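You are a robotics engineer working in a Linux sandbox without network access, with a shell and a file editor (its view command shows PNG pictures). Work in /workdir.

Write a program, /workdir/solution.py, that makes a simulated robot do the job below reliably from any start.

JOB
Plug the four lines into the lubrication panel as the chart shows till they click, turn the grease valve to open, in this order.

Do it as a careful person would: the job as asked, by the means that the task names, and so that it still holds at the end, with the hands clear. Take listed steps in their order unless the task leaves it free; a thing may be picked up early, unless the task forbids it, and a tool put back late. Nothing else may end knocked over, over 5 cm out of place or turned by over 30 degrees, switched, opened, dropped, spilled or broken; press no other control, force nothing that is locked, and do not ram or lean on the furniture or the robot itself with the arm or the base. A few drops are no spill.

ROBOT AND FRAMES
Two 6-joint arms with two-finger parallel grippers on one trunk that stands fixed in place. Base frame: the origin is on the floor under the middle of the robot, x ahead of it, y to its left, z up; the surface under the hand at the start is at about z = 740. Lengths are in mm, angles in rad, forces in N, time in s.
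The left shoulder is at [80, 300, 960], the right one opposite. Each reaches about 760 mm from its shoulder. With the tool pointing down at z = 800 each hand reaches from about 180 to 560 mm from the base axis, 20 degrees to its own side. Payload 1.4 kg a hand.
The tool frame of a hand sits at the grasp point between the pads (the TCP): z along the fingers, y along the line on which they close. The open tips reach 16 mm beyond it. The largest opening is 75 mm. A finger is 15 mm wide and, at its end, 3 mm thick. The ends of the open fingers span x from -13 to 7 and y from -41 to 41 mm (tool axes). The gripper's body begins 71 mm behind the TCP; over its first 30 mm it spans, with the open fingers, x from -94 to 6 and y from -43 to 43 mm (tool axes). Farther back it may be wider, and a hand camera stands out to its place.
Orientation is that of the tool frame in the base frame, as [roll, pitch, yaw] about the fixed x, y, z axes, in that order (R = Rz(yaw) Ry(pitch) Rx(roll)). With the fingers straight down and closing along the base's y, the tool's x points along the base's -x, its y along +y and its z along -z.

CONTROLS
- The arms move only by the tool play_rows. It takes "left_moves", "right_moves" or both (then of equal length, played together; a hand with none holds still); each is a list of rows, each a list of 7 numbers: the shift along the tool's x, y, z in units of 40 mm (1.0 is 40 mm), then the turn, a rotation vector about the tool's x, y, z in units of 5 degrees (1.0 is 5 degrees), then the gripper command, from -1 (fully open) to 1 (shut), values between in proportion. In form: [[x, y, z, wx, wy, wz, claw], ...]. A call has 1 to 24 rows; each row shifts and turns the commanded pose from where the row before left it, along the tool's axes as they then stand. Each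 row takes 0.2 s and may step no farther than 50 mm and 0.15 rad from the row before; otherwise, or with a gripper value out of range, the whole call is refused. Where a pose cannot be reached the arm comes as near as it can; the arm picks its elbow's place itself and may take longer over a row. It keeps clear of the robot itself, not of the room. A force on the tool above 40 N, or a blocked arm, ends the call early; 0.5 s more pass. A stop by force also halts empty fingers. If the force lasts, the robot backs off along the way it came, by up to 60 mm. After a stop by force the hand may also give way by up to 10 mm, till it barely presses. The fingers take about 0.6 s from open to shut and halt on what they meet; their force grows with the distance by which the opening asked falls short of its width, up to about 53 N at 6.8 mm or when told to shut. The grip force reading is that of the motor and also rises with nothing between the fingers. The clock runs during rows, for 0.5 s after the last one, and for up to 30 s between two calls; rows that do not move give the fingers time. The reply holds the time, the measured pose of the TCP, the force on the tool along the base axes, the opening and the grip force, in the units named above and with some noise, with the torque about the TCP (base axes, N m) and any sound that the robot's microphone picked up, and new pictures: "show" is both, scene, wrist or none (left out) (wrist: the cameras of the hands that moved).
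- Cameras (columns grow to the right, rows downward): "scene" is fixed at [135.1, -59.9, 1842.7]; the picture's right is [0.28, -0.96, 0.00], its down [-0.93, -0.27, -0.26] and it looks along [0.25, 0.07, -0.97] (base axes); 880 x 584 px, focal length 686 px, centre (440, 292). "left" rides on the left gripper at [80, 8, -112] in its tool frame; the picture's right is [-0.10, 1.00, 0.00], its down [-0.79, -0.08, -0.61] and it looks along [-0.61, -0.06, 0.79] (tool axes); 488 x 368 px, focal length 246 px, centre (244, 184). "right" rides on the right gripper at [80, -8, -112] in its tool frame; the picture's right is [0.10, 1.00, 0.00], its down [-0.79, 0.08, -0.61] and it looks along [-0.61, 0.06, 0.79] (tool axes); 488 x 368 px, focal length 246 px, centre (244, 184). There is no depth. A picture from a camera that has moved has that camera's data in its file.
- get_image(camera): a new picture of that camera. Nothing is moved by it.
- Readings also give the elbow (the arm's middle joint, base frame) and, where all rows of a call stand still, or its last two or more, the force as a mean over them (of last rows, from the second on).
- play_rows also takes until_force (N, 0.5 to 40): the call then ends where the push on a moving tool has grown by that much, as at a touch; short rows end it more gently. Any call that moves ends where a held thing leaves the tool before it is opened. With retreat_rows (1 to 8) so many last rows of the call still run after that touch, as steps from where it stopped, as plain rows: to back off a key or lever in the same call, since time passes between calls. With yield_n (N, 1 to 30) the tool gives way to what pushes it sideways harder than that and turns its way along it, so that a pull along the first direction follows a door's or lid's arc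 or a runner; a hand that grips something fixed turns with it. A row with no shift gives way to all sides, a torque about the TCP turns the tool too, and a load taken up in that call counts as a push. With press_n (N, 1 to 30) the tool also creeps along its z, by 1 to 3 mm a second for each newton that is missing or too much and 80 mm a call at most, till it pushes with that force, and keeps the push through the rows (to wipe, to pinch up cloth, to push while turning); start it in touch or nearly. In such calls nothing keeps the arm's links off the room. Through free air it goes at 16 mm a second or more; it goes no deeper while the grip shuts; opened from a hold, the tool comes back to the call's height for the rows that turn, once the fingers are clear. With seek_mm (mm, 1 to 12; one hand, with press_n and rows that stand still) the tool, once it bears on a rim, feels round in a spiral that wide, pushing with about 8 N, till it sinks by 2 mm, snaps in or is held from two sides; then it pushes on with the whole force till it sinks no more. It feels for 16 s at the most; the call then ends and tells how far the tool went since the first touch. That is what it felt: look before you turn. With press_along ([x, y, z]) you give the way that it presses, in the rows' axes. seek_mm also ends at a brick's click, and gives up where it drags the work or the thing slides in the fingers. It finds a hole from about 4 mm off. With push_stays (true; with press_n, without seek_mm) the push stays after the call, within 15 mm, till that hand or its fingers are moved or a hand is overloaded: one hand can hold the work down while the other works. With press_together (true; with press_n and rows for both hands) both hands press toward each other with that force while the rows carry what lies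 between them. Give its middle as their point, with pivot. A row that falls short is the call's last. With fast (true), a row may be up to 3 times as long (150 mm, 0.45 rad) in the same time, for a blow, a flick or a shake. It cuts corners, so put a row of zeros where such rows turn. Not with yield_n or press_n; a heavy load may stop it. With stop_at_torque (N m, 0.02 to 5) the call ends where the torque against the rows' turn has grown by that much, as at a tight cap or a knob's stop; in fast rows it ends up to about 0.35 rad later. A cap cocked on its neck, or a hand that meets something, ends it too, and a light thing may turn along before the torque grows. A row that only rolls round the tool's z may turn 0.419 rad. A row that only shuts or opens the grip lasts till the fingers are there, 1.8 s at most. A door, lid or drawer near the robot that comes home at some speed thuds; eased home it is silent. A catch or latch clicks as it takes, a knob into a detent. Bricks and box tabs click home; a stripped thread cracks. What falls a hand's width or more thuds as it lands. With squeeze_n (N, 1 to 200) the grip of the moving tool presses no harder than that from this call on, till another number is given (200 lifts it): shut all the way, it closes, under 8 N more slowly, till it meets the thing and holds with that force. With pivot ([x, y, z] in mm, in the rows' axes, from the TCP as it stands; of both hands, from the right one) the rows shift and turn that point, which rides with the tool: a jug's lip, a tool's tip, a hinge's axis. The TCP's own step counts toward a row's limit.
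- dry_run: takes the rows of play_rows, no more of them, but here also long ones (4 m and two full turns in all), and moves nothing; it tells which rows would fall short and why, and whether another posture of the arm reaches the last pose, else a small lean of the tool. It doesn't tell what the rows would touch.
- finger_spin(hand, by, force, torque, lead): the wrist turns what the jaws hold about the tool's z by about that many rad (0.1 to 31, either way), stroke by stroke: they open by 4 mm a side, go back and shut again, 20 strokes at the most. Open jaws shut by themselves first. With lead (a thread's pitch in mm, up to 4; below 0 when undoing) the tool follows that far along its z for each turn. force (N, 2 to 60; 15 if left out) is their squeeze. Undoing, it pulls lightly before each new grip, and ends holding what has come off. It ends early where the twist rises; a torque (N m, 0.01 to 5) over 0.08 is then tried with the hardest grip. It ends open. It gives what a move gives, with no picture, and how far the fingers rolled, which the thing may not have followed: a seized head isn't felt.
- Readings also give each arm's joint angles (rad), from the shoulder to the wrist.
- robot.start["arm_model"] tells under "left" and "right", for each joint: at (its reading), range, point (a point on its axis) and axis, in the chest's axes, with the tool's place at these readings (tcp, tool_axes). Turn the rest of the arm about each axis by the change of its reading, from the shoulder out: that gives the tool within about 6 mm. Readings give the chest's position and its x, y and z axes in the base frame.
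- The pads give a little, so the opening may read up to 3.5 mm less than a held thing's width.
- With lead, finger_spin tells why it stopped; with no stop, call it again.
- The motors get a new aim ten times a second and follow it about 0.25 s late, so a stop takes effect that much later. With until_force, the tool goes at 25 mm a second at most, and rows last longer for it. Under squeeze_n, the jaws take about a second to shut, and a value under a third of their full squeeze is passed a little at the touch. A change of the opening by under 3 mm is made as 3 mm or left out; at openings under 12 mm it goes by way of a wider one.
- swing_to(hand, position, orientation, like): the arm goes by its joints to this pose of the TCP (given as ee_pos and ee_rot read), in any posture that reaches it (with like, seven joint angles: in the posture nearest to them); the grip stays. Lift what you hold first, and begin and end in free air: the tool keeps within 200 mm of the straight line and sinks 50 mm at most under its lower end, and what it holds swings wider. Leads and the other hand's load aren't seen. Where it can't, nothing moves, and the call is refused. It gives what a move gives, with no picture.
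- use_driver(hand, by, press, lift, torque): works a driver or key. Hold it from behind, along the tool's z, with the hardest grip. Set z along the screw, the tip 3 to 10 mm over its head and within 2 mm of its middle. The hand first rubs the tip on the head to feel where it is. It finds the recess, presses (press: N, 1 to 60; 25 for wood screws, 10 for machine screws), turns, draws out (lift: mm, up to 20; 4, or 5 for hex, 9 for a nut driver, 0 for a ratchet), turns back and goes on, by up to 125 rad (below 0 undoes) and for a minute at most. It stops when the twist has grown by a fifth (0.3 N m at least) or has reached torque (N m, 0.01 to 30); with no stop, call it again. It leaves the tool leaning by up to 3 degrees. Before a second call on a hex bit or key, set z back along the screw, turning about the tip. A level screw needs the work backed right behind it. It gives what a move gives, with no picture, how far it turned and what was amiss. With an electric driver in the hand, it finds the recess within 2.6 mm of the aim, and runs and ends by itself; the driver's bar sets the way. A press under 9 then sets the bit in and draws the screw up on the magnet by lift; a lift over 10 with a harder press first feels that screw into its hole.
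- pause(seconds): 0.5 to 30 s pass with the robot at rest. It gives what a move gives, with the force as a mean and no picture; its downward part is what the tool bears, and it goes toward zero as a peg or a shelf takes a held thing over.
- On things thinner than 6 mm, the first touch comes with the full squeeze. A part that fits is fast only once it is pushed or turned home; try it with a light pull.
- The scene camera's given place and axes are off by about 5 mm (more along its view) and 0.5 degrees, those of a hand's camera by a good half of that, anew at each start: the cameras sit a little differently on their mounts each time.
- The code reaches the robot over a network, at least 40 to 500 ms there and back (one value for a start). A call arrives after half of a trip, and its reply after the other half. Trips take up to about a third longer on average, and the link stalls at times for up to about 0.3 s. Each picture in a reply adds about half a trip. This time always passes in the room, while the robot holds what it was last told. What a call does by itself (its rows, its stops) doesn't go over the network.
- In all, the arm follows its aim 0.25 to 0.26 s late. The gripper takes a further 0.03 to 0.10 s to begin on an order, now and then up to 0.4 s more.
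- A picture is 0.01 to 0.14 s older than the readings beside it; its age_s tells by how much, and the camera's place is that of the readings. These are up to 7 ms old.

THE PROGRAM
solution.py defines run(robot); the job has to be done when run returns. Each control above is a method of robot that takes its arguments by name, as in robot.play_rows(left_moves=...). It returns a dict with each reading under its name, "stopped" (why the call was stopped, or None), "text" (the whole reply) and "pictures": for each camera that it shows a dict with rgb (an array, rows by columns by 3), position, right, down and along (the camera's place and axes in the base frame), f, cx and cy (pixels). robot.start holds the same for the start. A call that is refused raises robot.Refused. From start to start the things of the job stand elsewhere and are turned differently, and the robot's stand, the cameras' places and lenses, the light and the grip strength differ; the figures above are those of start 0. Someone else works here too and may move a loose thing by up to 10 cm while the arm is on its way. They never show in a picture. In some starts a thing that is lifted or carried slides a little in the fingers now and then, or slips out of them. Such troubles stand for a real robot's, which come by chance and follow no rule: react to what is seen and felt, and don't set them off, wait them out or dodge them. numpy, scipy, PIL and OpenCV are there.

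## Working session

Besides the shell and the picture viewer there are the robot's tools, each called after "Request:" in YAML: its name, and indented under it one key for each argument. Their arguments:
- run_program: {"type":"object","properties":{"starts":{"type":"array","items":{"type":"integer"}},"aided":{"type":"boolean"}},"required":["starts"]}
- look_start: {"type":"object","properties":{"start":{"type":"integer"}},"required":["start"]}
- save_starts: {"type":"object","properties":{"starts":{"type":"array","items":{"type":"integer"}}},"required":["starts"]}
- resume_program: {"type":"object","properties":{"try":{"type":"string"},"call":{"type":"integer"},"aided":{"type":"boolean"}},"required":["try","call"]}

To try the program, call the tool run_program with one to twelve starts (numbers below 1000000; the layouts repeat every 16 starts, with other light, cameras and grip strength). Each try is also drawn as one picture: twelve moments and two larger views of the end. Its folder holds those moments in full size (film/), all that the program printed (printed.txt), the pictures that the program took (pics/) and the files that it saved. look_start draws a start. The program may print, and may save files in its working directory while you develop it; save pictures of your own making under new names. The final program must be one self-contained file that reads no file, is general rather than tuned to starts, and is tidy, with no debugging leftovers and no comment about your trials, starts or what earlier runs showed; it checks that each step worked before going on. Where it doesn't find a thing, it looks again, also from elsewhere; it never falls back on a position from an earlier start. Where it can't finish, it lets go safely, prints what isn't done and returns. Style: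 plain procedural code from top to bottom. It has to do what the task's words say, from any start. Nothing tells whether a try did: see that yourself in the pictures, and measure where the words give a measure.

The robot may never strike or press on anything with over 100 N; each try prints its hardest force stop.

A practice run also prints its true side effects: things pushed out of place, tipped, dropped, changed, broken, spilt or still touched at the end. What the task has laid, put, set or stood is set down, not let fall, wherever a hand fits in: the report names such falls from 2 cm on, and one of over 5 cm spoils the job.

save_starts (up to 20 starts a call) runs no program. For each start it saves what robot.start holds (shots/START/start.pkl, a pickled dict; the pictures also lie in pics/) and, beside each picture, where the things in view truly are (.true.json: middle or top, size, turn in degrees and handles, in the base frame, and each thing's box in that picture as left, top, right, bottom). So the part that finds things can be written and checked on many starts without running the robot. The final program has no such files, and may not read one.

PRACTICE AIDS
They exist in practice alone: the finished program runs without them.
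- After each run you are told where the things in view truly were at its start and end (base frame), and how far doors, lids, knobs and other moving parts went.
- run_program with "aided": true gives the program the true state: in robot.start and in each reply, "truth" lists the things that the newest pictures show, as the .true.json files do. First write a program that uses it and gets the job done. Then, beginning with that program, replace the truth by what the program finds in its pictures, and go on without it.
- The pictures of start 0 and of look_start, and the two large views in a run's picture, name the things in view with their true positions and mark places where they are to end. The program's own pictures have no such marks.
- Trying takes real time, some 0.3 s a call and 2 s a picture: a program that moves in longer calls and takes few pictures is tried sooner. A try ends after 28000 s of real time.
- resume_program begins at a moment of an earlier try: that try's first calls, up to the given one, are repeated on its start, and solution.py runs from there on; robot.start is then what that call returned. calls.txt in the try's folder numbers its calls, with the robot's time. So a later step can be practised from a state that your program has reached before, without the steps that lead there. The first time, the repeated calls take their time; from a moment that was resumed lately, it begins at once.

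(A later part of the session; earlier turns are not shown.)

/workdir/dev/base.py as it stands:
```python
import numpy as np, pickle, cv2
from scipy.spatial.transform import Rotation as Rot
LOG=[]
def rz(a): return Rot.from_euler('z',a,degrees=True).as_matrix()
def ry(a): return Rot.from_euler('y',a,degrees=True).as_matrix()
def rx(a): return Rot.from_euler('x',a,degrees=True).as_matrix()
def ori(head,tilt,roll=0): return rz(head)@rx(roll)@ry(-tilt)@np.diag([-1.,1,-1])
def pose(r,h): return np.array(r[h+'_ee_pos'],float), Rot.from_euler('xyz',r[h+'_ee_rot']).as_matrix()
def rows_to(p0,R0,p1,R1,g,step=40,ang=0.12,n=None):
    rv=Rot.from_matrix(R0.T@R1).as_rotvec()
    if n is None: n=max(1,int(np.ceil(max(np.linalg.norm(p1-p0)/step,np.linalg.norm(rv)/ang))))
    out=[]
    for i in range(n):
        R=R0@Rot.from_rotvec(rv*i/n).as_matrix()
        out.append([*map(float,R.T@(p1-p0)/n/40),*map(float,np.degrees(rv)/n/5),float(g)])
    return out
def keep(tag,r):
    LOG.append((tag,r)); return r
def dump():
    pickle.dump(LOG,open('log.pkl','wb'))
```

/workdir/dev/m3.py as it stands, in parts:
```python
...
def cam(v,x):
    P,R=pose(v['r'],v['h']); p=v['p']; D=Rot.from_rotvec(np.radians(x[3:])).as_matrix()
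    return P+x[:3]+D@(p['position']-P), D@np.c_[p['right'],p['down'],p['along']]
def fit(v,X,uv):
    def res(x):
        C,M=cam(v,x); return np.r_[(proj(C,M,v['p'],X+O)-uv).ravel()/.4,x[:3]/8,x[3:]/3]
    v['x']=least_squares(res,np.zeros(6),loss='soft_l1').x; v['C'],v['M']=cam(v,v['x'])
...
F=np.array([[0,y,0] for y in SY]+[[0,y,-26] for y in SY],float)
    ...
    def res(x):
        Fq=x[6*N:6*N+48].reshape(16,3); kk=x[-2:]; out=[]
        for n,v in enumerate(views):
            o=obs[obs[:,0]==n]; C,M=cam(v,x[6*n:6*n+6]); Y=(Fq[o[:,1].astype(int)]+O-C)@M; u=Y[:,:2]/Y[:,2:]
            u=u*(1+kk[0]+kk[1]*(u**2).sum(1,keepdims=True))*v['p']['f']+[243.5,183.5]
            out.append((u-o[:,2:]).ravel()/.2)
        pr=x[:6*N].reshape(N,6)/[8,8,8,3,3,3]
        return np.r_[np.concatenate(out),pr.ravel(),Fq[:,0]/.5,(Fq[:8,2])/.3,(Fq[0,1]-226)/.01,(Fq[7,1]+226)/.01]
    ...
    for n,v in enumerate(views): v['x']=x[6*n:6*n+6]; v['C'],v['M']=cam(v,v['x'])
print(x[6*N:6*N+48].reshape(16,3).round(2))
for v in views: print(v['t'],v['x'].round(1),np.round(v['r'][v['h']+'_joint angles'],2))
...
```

View /workdir/v/a.png

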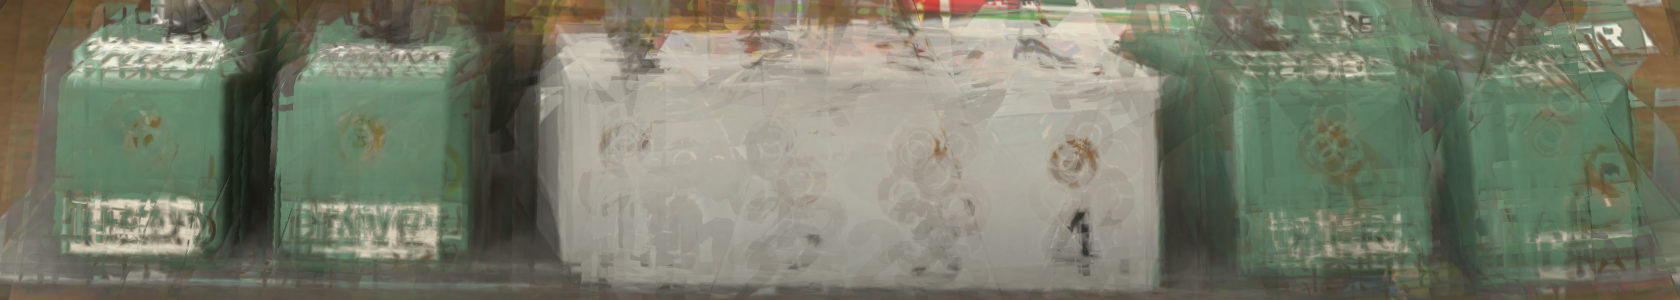

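```bash
cd /workdir; python3 - <<'EOF'
s=open('dev/m3.py').read()
a=s.index('    def res(x):\n        Fq'); b=s.index('print(x[6*N:')
new='''    def res(x,free):
        Fq=x[6*N:6*N+48].reshape(16,3); kk=x[-2:]*free; out=[]; OO=O+x[-5:-2]
        for n,v in enumerate(views):
            o=obs[obs[:,0]==n]; C,M=cam(v,x[6*n:6*n+6]); Y=(Fq[o[:,1].astype(int)]+OO-C)@M; u=Y[:,:2]/Y[:,2:]
            u=u*(1+kk[0]+kk[1]*(u**2).sum(1,keepdims=True))*v['p']['f']+[243.5,183.5]
            out.append((u-o[:,2:]).ravel()/.1)
        pr=x[:6*N].reshape(N,6)/[8,8,8,3,3,3]
        return np.r_[np.concatenate(out),pr.ravel(),Fq[:,0]/.5,(Fq[:8,2])/.3,(Fq[0,1]-226)/.01,(Fq[7,1]+226)/.01,x[-5:-2]/[10,.1,3],x[-2:]]
    for free in (1,0):
        s=least_squares(res,np.r_[np.concatenate([v['x'] for v in views]),F.ravel(),0,0,0,k],loss='soft_l1',args=(free,),x_scale='jac',max_nfev=40); x=s.x
        print('rms px',np.sqrt((s.fun[:2*len(obs)]**2).mean())*.1,len(obs),'O,f,k1',x[-5:].round(4),s.cost)
    O+=x[-5:-2]
    for n,v in enumerate(views): v['x']=x[6*n:6*n+6]; v['C'],v['M']=cam(v,v['x'])
print(O)
'''
open('dev/m3.py','w').write(s[:a]+new+s[b:])
EOF
python3 dev/m3.py 2>&1 | grep -v Warn
```

```text
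[ WARN:0@30.655] global loadsave.cpp:1063 imwrite_ Unsupported depth image for selected encoder is fallbacked to CV_8U.
rms px 0.02684575346427226 115 O,f,k1 [-7.8357e+00 -3.2000e-03 -8.8580e-01  1.7300e-02  2.9000e-03] 23.71504795319114
rms px 0.027286661231493953 115 O,f,k1 [-1.12234e+01 -3.00000e-03  9.13000e-02  0.00000e+00  0.00000e+00] 25.46165128045317
rms px 0.024612740843332544 119 O,f,k1 [ 1.1873 -0.0034 -0.4163  0.0088  0.0018] 23.32370184267289
rms px 0.024760049298617404 119 O,f,k1 [-0.4403 -0.0033  0.0618  0.      0.    ] 24.008910358730745
rms px 0.02523741890315616 117 O,f,k1 [ 1.6832 -0.0035 -0.5146  0.0095  0.002 ] 23.469584143740626
rms px 0.025519270236482323 117 O,f,k1 [-0.1155 -0.0033 -0.0082  0.      0.    ] 24.259116978514086
[470.22076524  59.99039011 784.14491452]
[[ 2.0000e-01  2.2600e+02 -5.0000e-02]
 [ 1.6000e-01  1.5069e+02 -1.0000e-02]
 [ 1.1000e-01  6.7770e+01  8.0000e-02]
 [ 1.3000e-01  2.2670e+01 -0.0000e+00]
 [ 2.0000e-02 -2.2640e+01  2.0000e-02]
 [ 5.0000e-02 -6.7840e+01  5.0000e-02]
 [ 3.0000e-01 -1.5068e+02 -5.0000e-02]
 [ 3.2000e-01 -2.2600e+02 -4.0000e-02]
 [-3.2000e-01  2.2583e+02 -2.5690e+01]
 [-3.9000e-01  1.4986e+02 -2.5680e+01]
 [-0.0000e+00  6.7360e+01 -2.6010e+01]
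 [-0.0000e+00  2.2700e+01 -2.6010e+01]
 [ 1.0000e-02 -2.2640e+01 -2.6020e+01]
 [ 1.0000e-02 -6.7330e+01 -2.6020e+01]
 [-4.0000e-01 -1.4983e+02 -2.5700e+01]
 [-3.9000e-01 -2.2580e+02 -2.5660e+01]]
a [ 4.4  3.3 -1.1  0.7 -0.7  1.2] [0.   0.02 0.   2.17 0.43 1.57 0.  ]
b [ 3.8  0.3 -1.   0.2 -0.8  1.1] [0.33 0.15 0.   2.2  0.3  1.73 0.28]
c [ 2.9  0.9 -1.5  0.  -0.9  1.1] [0.42 0.32 0.   2.11 0.22 1.78 0.37]
d [ 2.5 -1.3 -3.1 -0.2 -1.2  1. ] [0.61 0.46 0.   1.91 0.33 1.86 0.54]
e [ 1.  -2.2 -2.7 -0.2 -1.2  0.9] [0.6  0.55 0.   1.9  0.24 1.85 0.53]
f [ 2.2  1.8 -1.8  0.4 -0.9  1.2] [0.24 0.38 0.   2.2  0.06 1.69 0.21]
g [ 1.7 -1.7  1.3 -1.  -1.   1. ] [0.76 0.32 0.   2.13 0.06 2.07 0.59]
h [ 4.9 -5.  -3.8 -0.  -1.2  0.7] [0.64 0.42 0.   1.42 1.01 1.78 0.61]
i [ 4.5  3.5 -7.   1.4 -1.   0.8] [-0.    0.46  0.    1.57  1.11  1.57 -0.  ]
ra [-3.4 -1.5 10.2  1.  -4.4  0.4] [ 0.    0.02  0.    2.17  0.43  1.57 -0.  ]
rb [-11.7   8.6   6.5   3.5  -3.2   0.3] [0.56 0.42 0.   1.96 0.31 1.84 0.5 ]
rc [-14.3  11.2   4.    4.1  -2.4   0.2] [0.76 0.63 0.   1.62 0.5  1.92 0.68]
rd [-12.    8.    6.6   3.2  -3.4   0.3] [0.51 0.5  0.   2.01 0.18 1.82 0.45]
re [-8.3 12.3  4.4  3.7 -2.7 -0. ] [0.63 0.42 0.   1.41 1.01 1.78 0.6 ]
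j [ 4.6 -2.  -8.   0.6 -1.4  0.5] [0.46 0.63 0.   1.31 1.19 1.57 0.45]
```

View /workdir/v/a.png

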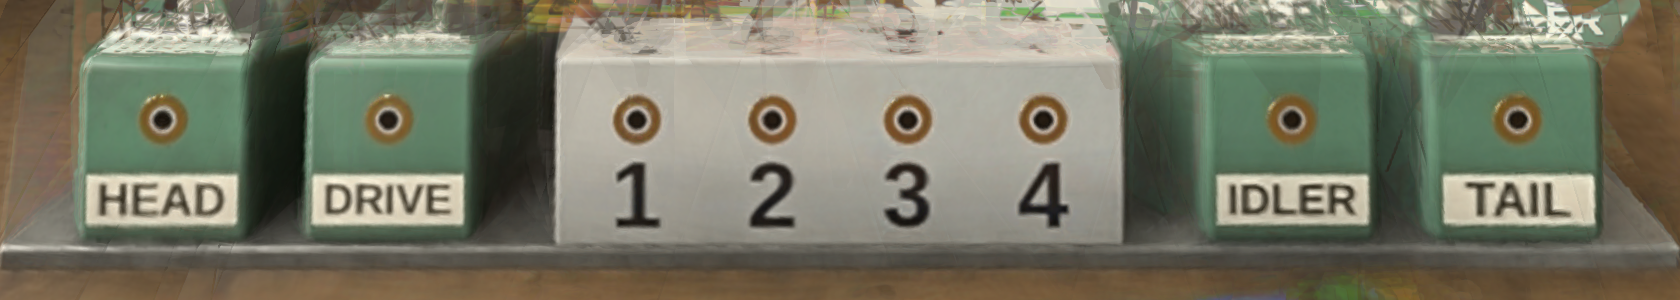

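```bash
cd /workdir; cat > dev/m4.py <<'EOF'
import pickle,numpy as np
from scipy.optimize import least_squares
exec(open('dev/base.py').read())
views=pickle.load(open('dev/views.pkl','rb'))
st=pickle.load(open('shots/0/start.pkl','rb'))
def fk(h,q):
    m=st['arm_model'][h]; R=np.eye(3); t=np.zeros(3); ax=[];pt=[]
    for i in (0,1,3,4,5,6):
        a=np.array(m['axis'][i]);a/=np.linalg.norm(a); p=np.array(m['point'][i])+[0,0,960]
        ax.append(R@a); pt.append(R@p+t)
        D=Rot.from_rotvec(a*(q[i]-m['at'][i])).as_matrix()
        t=t+R@(p-D@p); R=R@D
    return R@(np.array(m['tcp'])+[0,0,960])+t, R@np.array(m['tool_axes']).T, np.array(ax),np.array(pt)
for v in views:
    P,R=pose(v['r'],v['h']); p,Q,_,_=fk(v['h'],v['r'][v['h']+'_joint angles'])
    print(v['t'],(p-P).round(1),np.degrees(Rot.from_matrix(Q@R.T).as_rotvec()).round(2))
def res(x):
    out=[]
    for v in views:
        y=x[:12] if v['h']=='left' else x[12:24]
        q=np.array(v['r'][v['h']+'_joint angles']); p0,R0,_,_=fk(v['h'],q); q[[0,1,3,4,5,6]]+=np.radians(y[:6]); p1,R1,_,_=fk(v['h'],q)
        pic=v['p']; c=R0.T@(pic['position']-p0); M=R0.T@np.c_[pic['right'],pic['down'],pic['along']]
        C=p1+R1@(c+y[6:9]); M=R1@Rot.from_rotvec(np.radians(y[9:12])).as_matrix()@M
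        # compare in the camera frame
        O=np.array([470.22,60,784.14]); Ct=O+x[24:27]+(v['C']-O)*225/226
        out.append(np.r_[(C-Ct)/.5,np.degrees(Rot.from_matrix(M@v['M'].T).as_rotvec())/.15])
    return np.r_[np.ravel(out),x[:24]/np.tile([2]*6+[2]*3+[.3]*3,2),x[24:]/[20,1,10]]
s=least_squares(res,np.zeros(27))
np.set_printoptions(suppress=True,linewidth=150)
print(s.x[:24].reshape(2,12).round(2),s.x[24:].round(1))
for v,r in zip(views,s.fun[:6*len(views)].reshape(-1,6)): print(v['t'],(r*([.5]*3+[.15]*3)).round(2))
EOF
python3 dev/m4.py
```

```text
a [-0.3 -0.1 -0.5] [0.03 0.09 0.05]
b [-0.4  0.3 -0.1] [0.14 0.03 0.09]
c [-0.4  0.2 -0.5] [ 0.11  0.05 -0.03]
d [-0.1  0.5 -0.1] [0.07 0.03 0.13]
e [ 0.1  0.1 -0.3] [ 0.05 -0.06  0.01]
f [ 0.2 -0.6  0.4] [-0.05 -0.1   0.04]
g [ 0.1  0.3 -0. ] [ 0.09 -0.02  0.07]
h [-0.2 -0.3  0.3] [-0.02 -0.06  0.01]
i [0.1 0.1 0.4] [ 0.05 -0.08 -0.03]
ra [-0.2  0.1 -0.1] [0.   0.02 0.05]
rb [0.2 0.2 0.4] [ 0.04 -0.05  0.07]
rc [ 0.4 -0.1 -0. ] [ 0.01  0.   -0.04]
rd [-0.5 -0.2 -0.4] [-0.09  0.09  0.03]
re [-0.1  0.4  0.6] [ 0.04 -0.06  0.06]
j [-0.1  0.4  0.1] [-0.   -0.04 -0.02]
[[ 0.34  1.3   0.36 -2.81  1.2   0.84 -3.85  1.82  3.67 -0.06  0.4  -0.11]
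 [ 0.79  0.75  1.2  -6.26 -0.86  0.76  8.97 -5.48 -9.57  0.06  0.04  0.26]] [ 7.1  0.8 -6.2]
a [ 0.14  0.39  0.57 -0.07 -0.09 -0.13]
b [-0.39  0.24  0.01  0.01 -0.2   0.02]
c [-0.29 -0.81 -0.19  0.05 -0.14 -0.08]
d [-0.05 -0.58  0.95  0.02  0.07  0.02]
e [0.74 0.5  0.19 0.   0.03 0.16]
f [-0.19  0.03  0.38 -0.07 -0.09 -0.12]
g [-0.34 -0.7  -0.23  0.26 -0.12  0.12]
h [ 0.17  0.25 -0.66 -0.05 -0.01  0.19]
i [-0.09  0.47 -0.2  -0.19  0.24 -0.12]
ra [ 0.08  0.88 -1.38  0.25  0.18 -0.07]
rb [ 0.38 -0.17 -0.02 -0.05  0.02  0.02]
rc [-0.34  0.25  0.24 -0.07 -0.13  0.04]
rd [ 0.71 -0.62  0.5   0.05  0.11  0.01]
re [ 0.06 -0.04  0.45 -0.18 -0.19  0.09]
j [-0.58  0.08 -0.63 -0.    0.23  0.08]
```

```bash
cd /workdir; cat >> dev/base.py <<'EOF'
J6=[0,1,3,4,5,6]
def rod(v): return cv2.Rodrigues(np.asarray(v,float))[0]
def log(R): return Rot.from_matrix(R).as_rotvec()
def chain(st,h):
    m=st['arm_model'][h]; ax=np.array(m['axis'],float)[J6]; c=np.array(st['chest position'])
    return dict(axis=ax/np.linalg.norm(ax,axis=1)[:,None],point=np.array(m['point'])[J6]+c,at=np.array(m['at'])[J6],rng=np.array(m['range'])[J6],tcp=np.array(m['tcp'])+c,axes=Rot.from_matrix(np.array(m['tool_axes']).T).as_matrix())
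def fk(m,q):
    R=np.eye(3); t=np.zeros(3); ax=[];pt=[]
    for a,p,d in zip(m['axis'],m['point'],q-m['at']):
        ax.append(R@a); pt.append(R@p+t); D=rod(a*d); t=t+R@(p-D@p); R=R@D
    return R@m['tcp']+t, R@m['axes'], np.array(ax),np.array(pt)
def ik(m,P,R,q=None):
    q=(m['at'] if q is None else q).copy()
    for i in range(40):
        p,Q,ax,pt=fk(m,q); e=np.r_[(P-p)/300,log(R@Q.T)]
        if np.abs(e).max()<1e-3: return q
        J=np.r_[np.cross(ax,p-pt).T/300,ax.T]
        d=np.linalg.solve(J.T@J+1e-3*np.eye(6),J.T@e); d*=min(1,.4/np.abs(d).max())
        q=np.clip(q+d,m['rng'][:,0]+.06,m['rng'][:,1]-.06)
        q[2]=max(q[2],.7)
    return None
EOF
cat > dev/w.py <<'EOF'
exec(open('dev/base.py').read())
st=pickle.load(open('shots/0/start.pkl','rb')); m=chain(st,'left')
print(fk(m,np.array([0,.47,0,1,1.57,0]))[3].round())
for t in (15,20,25,30,35):
    print('insert tilt',t,[(x,min([y for y in range(-300,400,10) if ik(m,np.array([x,y,796.]),ori(0,t)) is not None],default=None)) for x in (405,455,505)])
for hd in (90,45,0,-45,-90,-135,135,180):
    print('heading',hd)
    for x in range(560,180,-60):
        print(x,''.join('#' if ik(m,np.array([x,y,758.]),ori(hd,25)) is not None else '.' for y in range(500,-401,-25)))
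print('    '+''.join('|' if y%100==0 else ' ' for y in range(500,-401,-25)),'500..-400')
EOF
python3 dev/w.py
```

```text
[[  60.  300.  919.]
 [  80.  300.  960.]
 [ 200.  300. 1195.]
 [ 257.  300. 1441.]
 [ 327.  300. 1488.]
 [ 366.  300. 1452.]]
insert tilt 15 [(405, -100), (455, -50), (505, 10)]
insert tilt 20 [(405, -110), (455, -70), (505, -20)]
insert tilt 25 [(405, -130), (455, -90), (505, -40)]
insert tilt 30 [(405, -140), (455, -110), (505, -70)]
insert tilt 35 [(405, -160), (455, -130), (505, -90)]
heading 90
560 ############.........................
500 ###############......................
440 ##############.......................
380 #############........................
320 ############.........................
260 ###########..........................
200 ##########...........................
heading 45
560 #################....................
500 ####################.................
440 #######################..............
380 ########################.............
320 ##########################...........
260 #########################............
200 ####.....##########..................
heading 0
560 ####################.................
500 #######################..............
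440 #########################............
380 ###########################..........
320 ############################.........
260 #############################........
200 #####.......#################........
heading -45
560 ####################.................
500 ########################.............
440 ##########################...........
380 ############################.........
320 #############################........
260 ##############################.......
200 ########.....##################......
heading -90
560 .....############....................
500 ..####################...............
440 ...######################............
380 ....########################.........
320 .....########################........
260 ......########################.......
200 .......########################......
heading -135
560 .....................................
500 .................#...................
440 ................######...............
380 ...............##########............
320 ..............#############..........
260 .............################........
200 ............##################.......
heading 135
560 .....................................
500 .....................................
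440 #....................................
380 ##...................................
320 ###..................................
260 ####.................................
200 #####................................
heading 180
560 .....................................
500 .....................................
440 .....................................
380 .....................................
320 .....................................
260 .....................................
200 .........................###.........
    |   |   |   |   |   |   |   |   |   | 500..-400
```

```bash
cd /workdir; cat > dev/e2.py <<'EOF'
def run(robot):
    st=robot.start; rng=np.random.default_rng(int(abs(st['pictures']['scene']['position'][1])))
    piv=[t for t in st['truth'] if 'valve' in t['name']][0]['pivot']; face=piv[0]-65
    cmd={h:list(pose(st,h)) for h in ('left','right')}
    def go(h,p,R,g=-1,pic=True,tag=''):
        p=np.array(p,float); rows=rows_to(*cmd[h],p,R,g)
        while rows:
            r=robot.play_rows(**{h+'_moves':rows[:24]},show='none'); rows=rows[24:]
        cmd[h]=[p,R]; q,Q=pose(r,h)
        if r['stopped'] or np.linalg.norm(q-p)>6: print(tag,h,r['stopped'],q-p)
        if pic:
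            r2=robot.get_image(camera=h); r2.pop('truth',0); keep(tag,(r,r2))
    for h,s in (('left',1),('right',-1)):
        m=chain(st,h); n=0
        while n<16:
            p=np.array([rng.uniform(face-170,face-55),s*rng.uniform(-60,400),rng.choice([840,860,900,950])])
            ty=piv[1]+rng.uniform(-150,150)
            hd=np.degrees(np.arctan2(ty-p[1],face-p[0]+110))+rng.uniform(-25,25); t=rng.uniform(5,38)
            R=ori(hd,t,rng.uniform(-12,12))
            if abs(hd)>60 or ik(m,p,R) is None or abs(p[1]-piv[1])>300: continue
            go(h,p,R,tag=f'{h}{n}',g=-1 if n<13 else [0,.6,1][n-13]); n+=1
        go(h,[380,s*330,900],ori(0,10),pic=False)
    keep('start',(st,piv))
    dump()
EOF
cat dev/base.py dev/e2.py > solution.py
```

```text
(no output)
```

Request:
run_program:
  starts: [0,1,2,5,6,9,11,14]
  aided: true

```text
start 0: the program ran to its end; ended at 69 s after 66 calls; force stops 0; side effects: none; picture: runs/003_start0/film.png
truly, at the start (base frame, mm): red grease line middle [407.0, -75.0, 744.0]; red line plug middle [404.0, 179.0, 747.0], turned 92.0 degrees; red line plug middle [408.0, -329.0, 747.0], turned 82.0 degrees; yellow grease line middle [328.0, 182.0, 744.0]; yellow line plug middle [329.0, 436.0, 747.0], turned 96.0 degrees; yellow line plug middle [328.0, -72.0, 747.0], turned 88.0 degrees; blue grease line middle [437.0, 150.0, 744.0]; blue line plug middle [424.0, 404.0, 747.0], turned 92.0 degrees; blue line plug middle [449.0, -104.0, 747.0], turned 92.0 degrees; green grease line middle [283.0, -65.0, 744.0]; green line plug middle [286.0, 189.0, 747.0], turned 91.0 degrees; green line plug middle [282.0, -319.0, 747.0], turned 90.0 degrees; grease valve middle [540.0, 17.0, 826.0], turned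 to 0.0 degrees (shut 0.0, open 90.0); safety goggles middle [500.0, -630.0, 672.0], turned -60.0 degrees; grease line chart middle [785.0, -117.0, 873.0], turned -99.0 degrees
truly, at the end (base frame, mm): red grease line middle [407.0, -75.0, 744.0]; red line plug middle [404.0, 179.0, 747.0], turned 92.0 degrees; red line plug middle [408.0, -329.0, 747.0], turned 82.0 degrees; yellow grease line middle [328.0, 182.0, 744.0]; yellow line plug middle [329.0, 436.0, 747.0], turned 96.0 degrees; yellow line plug middle [328.0, -72.0, 747.0], turned 88.0 degrees; blue grease line middle [437.0, 150.0, 744.0]; blue line plug middle [424.0, 404.0, 747.0], turned 92.0 degrees; blue line plug middle [449.0, -104.0, 747.0], turned 92.0 degrees; green grease line middle [283.0, -65.0, 744.0]; green line plug middle [286.0, 189.0, 747.0], turned 91.0 degrees; green line plug middle [282.0, -319.0, 747.0], turned 90.0 degrees; grease valve middle [540.0, 17.0, 826.0], turned to 0.0 degrees (shut 0.0, open 90.0); safety goggles middle [500.0, -630.0, 672.0], turned -60.0 degrees
truly, parts that move: grease valve turns from 0 (shut) to 90 (open) degrees: 0 at the start, 0 to 0 on the way, 0 at the end

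start 1: the program ran to its end; ended at 66 s after 66 calls; force stops 0; side effects: none; picture: runs/003_start1/film.png
truly, at the start (base frame, mm): red grease line middle [495.0, 10.0, 744.0]; red line plug middle [501.0, 263.0, 747.0], turned 176.0 degrees; red line plug middle [540.0, -237.0, 747.0], turned 17.0 degrees; yellow grease line middle [467.0, 149.0, 744.0]; yellow line plug middle [455.0, 403.0, 747.0], turned 94.0 degrees; yellow line plug middle [481.0, -105.0, 747.0], turned 94.0 degrees; blue grease line middle [398.0, 180.0, 744.0]; blue line plug middle [392.0, 433.0, 747.0], turned 90.0 degrees; blue line plug middle [404.0, -74.0, 747.0], turned 90.0 degrees; green grease line middle [315.0, 180.0, 744.0]; green line plug middle [316.0, -74.0, 747.0], turned 91.0 degrees; grease valve middle [590.0, 67.0, 826.0], turned to 0.0 degrees (shut 0.0, open 90.0); safety goggles middle [550.0, -580.0, 672.0], turned -60.0 degrees
truly, at the end (base frame, mm): red grease line middle [495.0, 10.0, 744.0]; red line plug middle [501.0, 263.0, 747.0], turned 176.0 degrees; red line plug middle [540.0, -237.0, 747.0], turned 17.0 degrees; yellow grease line middle [467.0, 149.0, 744.0]; yellow line plug middle [455.0, 403.0, 747.0], turned 94.0 degrees; yellow line plug middle [481.0, -105.0, 747.0], turned 94.0 degrees; blue grease line middle [398.0, 180.0, 744.0]; blue line plug middle [392.0, 433.0, 747.0], turned 90.0 degrees; blue line plug middle [404.0, -74.0, 747.0], turned 90.0 degrees; green grease line middle [315.0, 180.0, 744.0]; green line plug middle [316.0, -74.0, 747.0], turned 91.0 degrees; grease valve middle [590.0, 67.0, 826.0], turned to 0.0 degrees (shut 0.0, open 90.0); safety goggles middle [550.0, -580.0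, 672.0], turned -60.0 degrees
truly, parts that move: grease valve turns from 0 (shut) to 90 (open) degrees: 0 at the start, 0 to 0 on the way, 0 at the end

start 2: the program ran to its end; ended at 66 s after 66 calls; force stops 0; side effects: none; picture: runs/003_start2/film.png
truly, at the start (base frame, mm): red grease line middle [406.0, -74.0, 744.0]; red line plug middle [406.0, 180.0, 747.0], turned 91.0 degrees; red line plug middle [404.0, -328.0, 747.0], turned 81.0 degrees; yellow grease line middle [394.0, 42.0, 744.0]; yellow line plug middle [402.0, 296.0, 747.0], turned 95.0 degrees; yellow line plug middle [386.0, -212.0, 747.0], turned 87.0 degrees; blue grease line middle [331.0, 26.0, 744.0]; blue line plug middle [345.0, 280.0, 747.0], turned 86.0 degrees; blue line plug middle [317.0, -227.0, 747.0], turned 86.0 degrees; green grease line middle [227.0, -15.0, 744.0]; green line plug middle [239.0, 238.0, 747.0], turned 89.0 degrees; green line plug middle [216.0, -269.0, 747.0], turned 88.0 degrees; grease valve middle [490.0, 17.0, 826.0], turned to 0.0 degrees (shut 0.0, open 90.0); safety goggles middle [450.0, -630.0, 672.0], turned -60.0 degrees; grease line chart middle [750.0, 94.0, 873.0], turned -82.0 degrees
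truly, at the end (base frame, mm): red grease line middle [406.0, -74.0, 744.0]; red line plug middle [406.0, 180.0, 747.0], turned 91.0 degrees; red line plug middle [404.0, -328.0, 747.0], turned 81.0 degrees; yellow grease line middle [394.0, 42.0, 744.0]; yellow line plug middle [402.0, 296.0, 747.0], turned 95.0 degrees; yellow line plug middle [386.0, -212.0, 747.0], turned 87.0 degrees; blue grease line middle [331.0, 26.0, 744.0]; blue line plug middle [345.0, 280.0, 747.0], turned 86.0 degrees; blue line plug middle [317.0, -227.0, 747.0], turned 86.0 degrees; green grease line middle [227.0, -15.0, 744.0]; green line plug middle [239.0, 238.0, 747.0], turned 89.0 degrees; green line plug middle [216.0, -269.0, 747.0], turned 88.0 degrees; grease valve middle [490.0, 17.0, 826.0], turned to 0.0 degrees (shut 0.0, open 90.0); safety goggles middle [450.0, -630.0, 672.0], turned -60.0 degrees; grease line chart middle [750.0, 94.0, 873.0], turned -82.0 degrees
truly, parts that move: grease valve turns from 0 (shut) to 90 (open) degrees: 0 at the start, 0 to 0 on the way, 0 at the end

start 5: the program ran to its end; ended at 59 s after 66 calls; force stops 0; side effects: none; picture: runs/003_start5/film.png
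truly, at the start (base frame, mm): red grease line middle [512.0, -185.0, 744.0]; red line plug middle [511.0, 70.0, 747.0], turned 83.0 degrees; red line plug middle [520.0, -438.0, 747.0], turned 83.0 degrees; yellow grease line middle [415.0, -7.0, 744.0]; yellow line plug middle [389.0, 243.0, 747.0], turned 111.0 degrees; yellow line plug middle [383.0, -256.0, 747.0], turned 76.0 degrees; blue grease line middle [441.0, -82.0, 745.0]; blue line plug middle [463.0, 171.0, 747.0], turned 92.0 degrees; blue line plug middle [403.0, -332.0, 747.0], turned -101.0 degrees; green grease line middle [397.0, -155.0, 745.0]; green line plug middle [345.0, 93.0, 747.0], turned 63.0 degrees; green line plug middle [461.0, -400.0, 747.0], turned 44.0 degrees; grease valve middle [590.0, -133.0, 826.0], turned to 0.0 degrees (shut 0.0, open 90.0); grease line chart middle [844.0, -244.0, 873.0], turned -89.0 degrees
truly, at the end (base frame, mm): red grease line middle [512.0, -185.0, 744.0]; red line plug middle [511.0, 70.0, 747.0], turned 83.0 degrees; red line plug middle [520.0, -438.0, 747.0], turned 83.0 degrees; yellow grease line middle [415.0, -7.0, 744.0]; yellow line plug middle [383.0, -256.0, 747.0], turned 76.0 degrees; blue grease line middle [441.0, -82.0, 745.0]; blue line plug middle [463.0, 171.0, 747.0], turned 92.0 degrees; blue line plug middle [403.0, -332.0, 747.0], turned -101.0 degrees; green grease line middle [397.0, -155.0, 745.0]; green line plug middle [345.0, 93.0, 747.0], turned 63.0 degrees; green line plug middle [461.0, -400.0, 747.0], turned 44.0 degrees; grease valve middle [590.0, -133.0, 826.0], turned to 0.0 degrees (shut 0.0, open 90.0)
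truly, parts that move: grease valve turns from 0 (shut) to 90 (open) degrees: 0 at the start, 0 to 0 on the way, 0 at the end

start 6: the program ran to its end; ended at 81 s after 66 calls; force stops 0; side effects: none; picture: runs/003_start6/film.png
truly, at the start (base frame, mm): red grease line middle [440.0, 32.0, 744.0]; red line plug middle [434.0, 286.0, 747.0], turned 95.0 degrees; red line plug middle [442.0, -222.0, 747.0], turned 83.0 degrees; yellow grease line middle [412.0, -113.0, 770.0]; yellow line plug middle [540.0, 51.0, 808.0], turned 106.0 degrees; yellow line plug middle [425.0, -349.0, 747.0], turned 12.0 degrees; blue grease line middle [360.0, -40.0, 744.0]; blue line plug middle [348.0, 213.0, 747.0], turned 91.0 degrees; blue line plug middle [372.0, -294.0, 747.0], turned 92.0 degrees; green grease line middle [288.0, -14.0, 744.0]; green line plug middle [287.0, 240.0, 747.0], turned 92.0 degrees; green line plug middle [290.0, -268.0, 747.0], turned 91.0 degrees; grease valve middle [540.0, -83.0, 826.0], turned to 0.0 degrees (shut 0.0, open 90.0); grease line chart middle [718.0, -62.0, 873.0], turned -89.0 degrees
truly, at the end (base frame, mm): red grease line middle [440.0, 32.0, 744.0]; red line plug middle [434.0, 286.0, 747.0], turned 95.0 degrees; red line plug middle [442.0, -222.0, 747.0], turned 83.0 degrees; yellow grease line middle [412.0, -113.0, 770.0]; yellow line plug middle [540.0, 51.0, 808.0], turned 106.0 degrees; yellow line plug middle [425.0, -349.0, 747.0], turned 12.0 degrees; blue grease line middle [360.0, -40.0, 744.0]; blue line plug middle [348.0, 213.0, 747.0], turned 91.0 degrees; blue line plug middle [372.0, -294.0, 747.0], turned 92.0 degrees; green grease line middle [288.0, -14.0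, 744.0]; green line plug middle [287.0, 240.0, 747.0], turned 92.0 degrees; green line plug middle [290.0, -268.0, 747.0], turned 91.0 degrees; grease valve middle [540.0, -83.0, 826.0], turned to 0.0 degrees (shut 0.0, open 90.0); grease line chart middle [718.0, -62.0, 873.0], turned -89.0 degrees
truly, parts that move: grease valve turns from 0 (shut) to 90 (open) degrees: 0 at the start, 0 to 0 on the way, 0 at the end

start 9: the program ran to its end; ended at 63 s after 66 calls; force stops 0; side effects: none; picture: runs/003_start9/film.png
truly, at the start (base frame, mm): red grease line middle [461.0, -28.0, 745.0]; red line plug middle [511.0, 220.0, 747.0], turned 99.0 degrees; red line plug middle [426.0, -278.0, 747.0], turned 127.0 degrees; yellow grease line middle [378.0, 248.0, 748.0]; yellow line plug middle [472.0, 282.0, 747.0], turned -12.0 degrees; yellow line plug middle [426.0, 420.0, 747.0], turned -39.0 degrees; blue grease line middle [471.0, -11.0, 744.0]; blue line plug middle [443.0, 241.0, 747.0], turned 76.0 degrees; blue line plug middle [515.0, -260.0, 747.0], turned 74.0 degrees; green grease line middle [343.0, -42.0, 744.0]; green line plug middle [342.0, 212.0, 747.0], turned 81.0 degrees; green line plug middle [346.0, -296.0, 747.0], turned 90.0 degrees; grease valve middle [590.0, 17.0, 826.0], turned to 0.0 degrees (shut 0.0, open 90.0); safety goggles middle [550.0, -630.0, 672.0], turned -60.0 degrees
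truly, at the end (base frame, mm): red grease line middle [461.0, -28.0, 745.0]; red line plug middle [511.0, 220.0, 747.0], turned 99.0 degrees; red line plug middle [426.0, -278.0, 747.0], turned 127.0 degrees; yellow grease line middle [378.0, 248.0, 748.0]; yellow line plug middle [472.0, 282.0, 747.0], turned -12.0 degrees; blue grease line middle [471.0, -11.0, 744.0]; blue line plug middle [443.0, 241.0, 747.0], turned 76.0 degrees; blue line plug middle [515.0, -260.0, 747.0], turned 74.0 degrees; green grease line middle [343.0, -42.0, 744.0]; green line plug middle [342.0, 212.0, 747.0], turned 81.0 degrees; green line plug middle [346.0, -296.0, 747.0], turned 90.0 degrees; grease valve middle [590.0, 17.0, 826.0], turned to 0.0 degrees (shut 0.0, open 90.0); safety goggles middle [550.0, -630.0, 672.0], turned -60.0 degrees
truly, parts that move: grease valve turns from 0 (shut) to 90 (open) degrees: 0 at the start, 0 to 0 on the way, 0 at the end

start 11: the program ran to its end; ended at 79 s after 66 calls; force stops 0; side effects: none; picture: runs/003_start11/film.png
truly, at the start (base frame, mm): red grease line middle [455.0, -59.0, 745.0]; red line plug middle [435.0, 193.0, 747.0], turned -84.0 degrees; red line plug middle [451.0, -313.0, 747.0], turned 63.0 degrees; yellow grease line middle [403.0, 112.0, 744.0]; yellow line plug middle [425.0, 365.0, 747.0], turned 92.0 degrees; yellow line plug middle [381.0, -141.0, 747.0], turned 85.0 degrees; blue grease line middle [445.0, 75.0, 744.0]; blue line plug middle [484.0, 322.0, 747.0], turned 130.0 degrees; blue line plug middle [426.0, -171.0, 747.0], turned 149.0 degrees; green grease line middle [327.0, -1.0, 744.0]; green line plug middle [330.0, 253.0, 747.0], turned 91.0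 degrees; green line plug middle [324.0, -255.0, 747.0], turned 90.0 degrees; grease valve middle [590.0, -33.0, 826.0], turned to 0.0 degrees (shut 0.0, open 90.0)
truly, at the end (base frame, mm): red grease line middle [455.0, -59.0, 745.0]; red line plug middle [435.0, 193.0, 747.0], turned -84.0 degrees; red line plug middle [451.0, -313.0, 747.0], turned 63.0 degrees; yellow grease line middle [403.0, 112.0, 744.0]; yellow line plug middle [425.0, 365.0, 747.0], turned 92.0 degrees; yellow line plug middle [381.0, -141.0, 747.0], turned 85.0 degrees; blue grease line middle [445.0, 75.0, 744.0]; blue line plug middle [484.0, 322.0, 747.0], turned 130.0 degrees; blue line plug middle [426.0, -171.0, 747.0], turned 149.0 degrees; green grease line middle [327.0, -1.0, 744.0]; green line plug middle [330.0, 253.0, 747.0], turned 91.0 degrees; green line plug middle [324.0, -255.0, 747.0], turned 90.0 degrees; grease valve middle [590.0, -33.0, 826.0], turned to 0.0 degrees (shut 0.0, open 90.0)
truly, parts that move: grease valve turns from 0 (shut) to 90 (open) degrees: 0 at the start, 0 to 0 on the way, 0 at the end

start 14: the program ran to its end; ended at 75 s after 66 calls; force stops 0; side effects: none; picture: runs/003_start14/film.png
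truly, at the start (base frame, mm): red grease line middle [374.0, -33.0, 746.0]; red line plug middle [237.0, -13.0, 747.0], turned 147.0 degrees; red line plug middle [410.0, -251.0, 747.0], turned 179.0 degrees; yellow grease line middle [376.0, 153.0, 744.0]; yellow line plug middle [419.0, 404.0, 747.0], turned 80.0 degrees; yellow line plug middle [340.0, -98.0, 747.0], turned 74.0 degrees; blue grease line middle [342.0, 86.0, 744.0]; blue line plug middle [365.0, 339.0, 747.0], turned 84.0 degrees; blue line plug middle [321.0, -167.0, 747.0], turned 83.0 degrees; green grease line middle [220.0, 28.0, 744.0]; green line plug middle [228.0, 282.0, 747.0], turned 101.0 degrees; green line plug middle [216.0, -226.0, 747.0], turned 91.0 degrees; grease valve middle [490.0, 17.0, 826.0], turned to 0.0 degrees (shut 0.0, open 90.0); grease line chart middle [693.0, -117.0, 873.0], turned -93.0 degrees; safety goggles middle [450.0, -630.0, 672.0], turned -60.0 degrees
truly, at the end (base frame, mm): red grease line middle [374.0, -33.0, 746.0]; red line plug middle [237.0, -13.0, 747.0], turned 147.0 degrees; red line plug middle [410.0, -251.0, 747.0], turned 179.0 degrees; yellow grease line middle [376.0, 153.0, 744.0]; yellow line plug middle [419.0, 404.0, 747.0], turned 80.0 degrees; yellow line plug middle [340.0, -98.0, 747.0], turned 74.0 degrees; blue grease line middle [342.0, 86.0, 744.0]; blue line plug middle [365.0, 339.0, 747.0], turned 84.0 degrees; blue line plug middle [321.0, -167.0, 747.0], turned 83.0 degrees; green grease line middle [220.0, 28.0, 744.0]; green line plug middle [228.0, 282.0, 747.0], turned 101.0 degrees; green line plug middle [216.0, -226.0, 747.0], turned 91.0 degrees; grease valve middle [490.0, 17.0, 826.0], turned to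 0.0 degrees (shut 0.0, open 90.0); grease line chart middle [693.0, -117.0, 873.0], turned -93.0 degrees; safety goggles middle [450.0, -630.0, 672.0], turned -60.0 degrees
truly, parts that move: grease valve turns from 0 (shut) to 90 (open) degrees: 0 at the start, 0 to 0 on the way, 0 at the end
```

```bash
cd /workdir; cp v/a.png dev/tex.png
cat > dev/c1.py <<'EOF'
import glob,itertools,sys
exec(open('dev/base.py').read())
from scipy.optimize import least_squares
SY=np.array([225,150,67.5,22.5,-22.5,-67.5,-150,-225])
def proj(C,M,p,X):
    Y=(X-C)@M
    return Y[...,:2]/np.maximum(Y[...,2:],1)*p['f']+[p['cx']-.5,p['cy']-.5]
def rect(C,M,p,O,s,zr=(40,-60),yr=280):
    Y,Z=np.meshgrid(np.arange(yr,-yr,-1/s),np.arange(*zr,-1/s))
    uv=proj(C,M,p,np.stack([Y*0,Y,Z],-1)+O).astype('f')
    return cv2.remap(p['rgb'],uv[...,0],uv[...,1],cv2.INTER_CUBIC)
def ringT(S):
    g=np.arange(-round(6.5*S),round(6.5*S)+1); rr=np.hypot(*np.meshgrid(g,g))/S
    return cv2.GaussianBlur(np.where(rr<3,0,np.where(rr<4.2,1,.55)).astype('f'),(0,0),.67*S)
S=3; RING=ringT(3)
def cam(v,x):
    P,R=pose(v['r'],v['h']); p=v['p']; D=rod(np.radians(x[3:]))
    return P+x[:3]+D@(p['position']-P), D@np.c_[p['right'],p['down'],p['along']]
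def fit(v,X,uv,sig=.15):
    def res(x):
        C,M=cam(v,x); return np.r_[(proj(C,M,v['p'],X+v['O'])-uv).ravel()/sig,x[:3]/10,x[3:]/4]
    s=least_squares(res,v.get('x',np.zeros(6)),loss='soft_l1'); v['x']=s.x; v['C'],v['M']=cam(v,v['x']); return np.abs(s.fun[:-6]*sig).reshape(-1,2).max(1)
def match(G,T,y,z,w=4):
    c,r_=(280-y)*S,(40-z)*S; hh,hw=T.shape[0]//2,T.shape[1]//2; c,r_=int(round(c)),int(round(r_)); w=int(w*S)
    W=G[max(r_-hh-w,0):r_+hh+w+1,max(c-hw-w,0):c+hw+w+1]
    if W.shape!=(2*(hh+w)+1,2*(hw+w)+1) or (W==0).mean()>.01: return None
    m=cv2.matchTemplate(W,T,cv2.TM_CCOEFF_NORMED); i,j=np.unravel_index(m.argmax(),m.shape)
    if i in(0,2*w) or j in (0,2*w): return None
    dj=.5*(m[i,j-1]-m[i,j+1])/(m[i,j-1]-2*m[i,j]+m[i,j+1]); di=.5*(m[i-1,j]-m[i+1,j])/(m[i-1,j]-2*m[i,j]+m[i+1,j])
    return 280-(c+j-w+dj)/S,40-(r_+i-w+di)/S,m[i,j]
TEX=cv2.imread('dev/tex.png').astype('f').mean(2)
def coarse(v):
    im=rect(v['C'],v['M'],v['p'],v['O'],1,(90,-90),340).astype('f')
    G=im.mean(2); m=cv2.matchTemplate(np.pad(G,6,'edge'),ringT(1),cv2.TM_CCOEFF_NORMED)
    g=np.arange(-13,14); rr=np.hypot(*np.meshgrid(g,g)); k=((rr>4.5)&(rr<7.5))*1.; k/=k.sum(); k2=((rr>10)&(rr<13))*1.; k2/=k2.sum()
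    br=(im[...,0]-im[...,2])/(im.sum(2)+30); b=cv2.filter2D(br,-1,k-k2)
    gr=cv2.filter2D((im[...,1]-im[...,0])/(im.sum(2)+30),-1,k2)
    i,j=np.nonzero((m==cv2.dilate(m,np.ones((9,9))))&(m>.5)&(b>.03))
    c=(340-j)+1j*(90-i); green=gr[i,j]>.04; best=(0,None)
    for a,b_ in itertools.permutations(range(len(c)),2):
        for s,t in itertools.combinations(range(8),2):
            k=(c[a]-c[b_])/(SY[s]-SY[t])
            if abs(k-1)>.25: continue
            pr=c[a]+k*(SY-SY[s]); d=np.abs(pr[:,None]-c)+100*(green[None]!=(abs(SY)>100)[:,None])
            ok=d.min(1)<9; sc=(1-d.min(1)[ok]/30).sum()-np.abs(pr-SY)[ok].mean()/100 if ok.any() else 0
            if sc>best[0]: best=(sc,[(n,c[d[n].argmin()]) for n in np.nonzero(ok)[0]])
    return best
if __name__=='__main__':
  allv=[]
  for d in sorted(glob.glob('runs/003_*')):
    L=pickle.load(open(d+'/log.pkl','rb')); st,piv=L[-1][1]; o=''
    for t,(r,r2) in L[:-1]:
        h,p=list(r2['pictures'].items())[0]; r.pop('truth',0)
        v=dict(t=t,h=h,p=p,r=r,C=p['position'].copy(),M=np.c_[p['right'],p['down'],p['along']],O=np.array([piv[0]-63,piv[1],785.]),d=d,m=chain(st,h))
        sc,pairs=coarse(v); v['ok']=False; allv.append(v)
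        if sc<2: o+=' -'; continue
        X=np.array([[0,SY[n],0] for n,_ in pairs]); Q=np.array([[0,c.real,c.imag] for _,c in pairs])
        fit(v,X,proj(v['C'],v['M'],p,Q+v['O']),.6)
        for it in range(3):
            G=rect(v['C'],v['M'],p,v['O'],S).astype('f').mean(2); X=[];Q=[]
            for i in range(16):
                y=SY[i%8]
                if i<8: T=RING; F=[0,y,0]
                else:
                    c=int(round((280-y*226/225)*S)); hw=(10 if 10<=i<14 else 26)*S
                    T=TEX[55*S:77*S+1,c-hw:c+hw+1].copy()
                    F=np.array([[-.52,225.83,-25.69],[-.55,149.86,-25.68],[-.1,67.36,-26.01],[-.1,22.7,-26.01],[-.1,-22.64,-26.02],[-.1,-67.33,-26.02],[-.7,-149.83,-25.7],[-.7,-225.8,-25.66]])[i-8]*225/226
                m=match(G,T,y,F[2])
                if m and m[2]>.75: X.append(F); Q.append([0,m[0],m[1]])
            if len(X)<4: break
            X=np.array(X); uv=proj(v['C'],v['M'],p,np.array(Q)+v['O']); e=fit(v,X,uv)
        if len(X)>=4 and (e<.5).sum()>=4: v.update(ok=True,X=X[e<.5],uv=uv[e<.5]); o+=f' {len(pairs)}/{(e<.5).sum()}'
        else: o+=' x'
    print(d[9:],o)
  pickle.dump(allv,open('dev/allv.pkl','wb'))
EOF
time python3 dev/c1.py
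```

```text
start0  4/5 7/12 6/10 6/7 8/12 4/8 4/8 7/11 4/8 7/14 6/8 8/14 6/9 6/5 - 5/9 5/7 8/14 - x 6/8 7/10 4/6 5/7 6/9 8/15 5/7 4/9 5/7 7/8 8/10 5/9
start1  4/7 5/6 5/6 6/8 4/10 5/9 6/11 5/8 5/11 8/14 5/9 5/9 - 4/4 6/8 7/11 5/8 4/9 5/9 3/5 5/6 x - 4/7 5/9 4/7 5/8 4/6 3/6 5/9 4/7 3/8
start11  - - 5/8 5/10 - 4/5 6/10 - - 6/9 7/12 - 5/7 4/5 7/11 x - 6/7 6/12 6/9 6/12 - - - 5/11 - 5/6 - - 3/7 3/5 -
start14  3/5 8/15 7/13 8/11 6/7 6/11 3/5 5/8 5/10 7/10 6/12 8/15 5/10 5/8 3/6 5/6 3/6 6/12 7/12 4/8 - - 5/7 7/11 7/13 4/5 5/8 6/9 7/10 7/8 4/7 8/8
start2  4/5 5/8 3/7 7/6 6/8 3/4 4/7 7/6 x 6/7 5/5 8/12 6/9 8/12 4/8 5/8 5/8 4/10 3/6 8/11 - 5/9 x 7/8 4/7 4/6 4/8 3/7 - - - 7/13
start5  6/11 3/7 6/6 6/8 6/6 - 5/7 7/11 5/7 4/5 - 5/6 6/9 - 4/5 5/8 7/10 4/7 4/6 6/7 - 7/9 - 7/11 5/7 6/9 8/14 3/6 6/6 6/9 4/6 6/7
start6  7/13 5/6 8/10 6/8 7/14 5/7 7/8 7/11 5/7 7/9 6/11 4/5 6/8 5/7 6/6 8/8 5/6 3/7 6/14 5/6 - 5/8 - 8/11 4/5 5/8 7/5 4/7 4/7 5/7 7/8 6/6
start9  4/8 - 8/13 5/10 4/6 6/7 6/7 5/7 4/7 4/7 - 7/11 6/9 5/8 6/11 8/11 x 6/6 x x - 6/7 x x 6/8 7/8 x x 7/5 7/4 6/6 x
real	0m40.435s
user	0m40.555s
sys	0m3.544s
```

```bash
cd /workdir; cat > dev/c2.py <<'EOF'
exec(open('dev/c1.py').read().split("if __name__")[0])
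V=pickle.load(open('dev/allv.pkl','rb'))
out=[]
for v in V:
    if not v['ok'] and v['d'][-2:] in('11','t9'):
        p=v['p']; o=rect(p['position'],np.c_[p['right'],p['down'],p['along']],p,v['O'],.8,(90,-90),340)[:,:,::-1].copy()
        cv2.putText(o,v['d'][-2:]+v['t'],(5,20),0,.6,(255,255,255),2); out.append(o)
out=out[:24]
cv2.imwrite('v/a.png',np.vstack([np.hstack(out[i:i+3]) for i in range(0,len(out)-2,3)]))
EOF
python3 dev/c2.py
```

```text
(no output)
```

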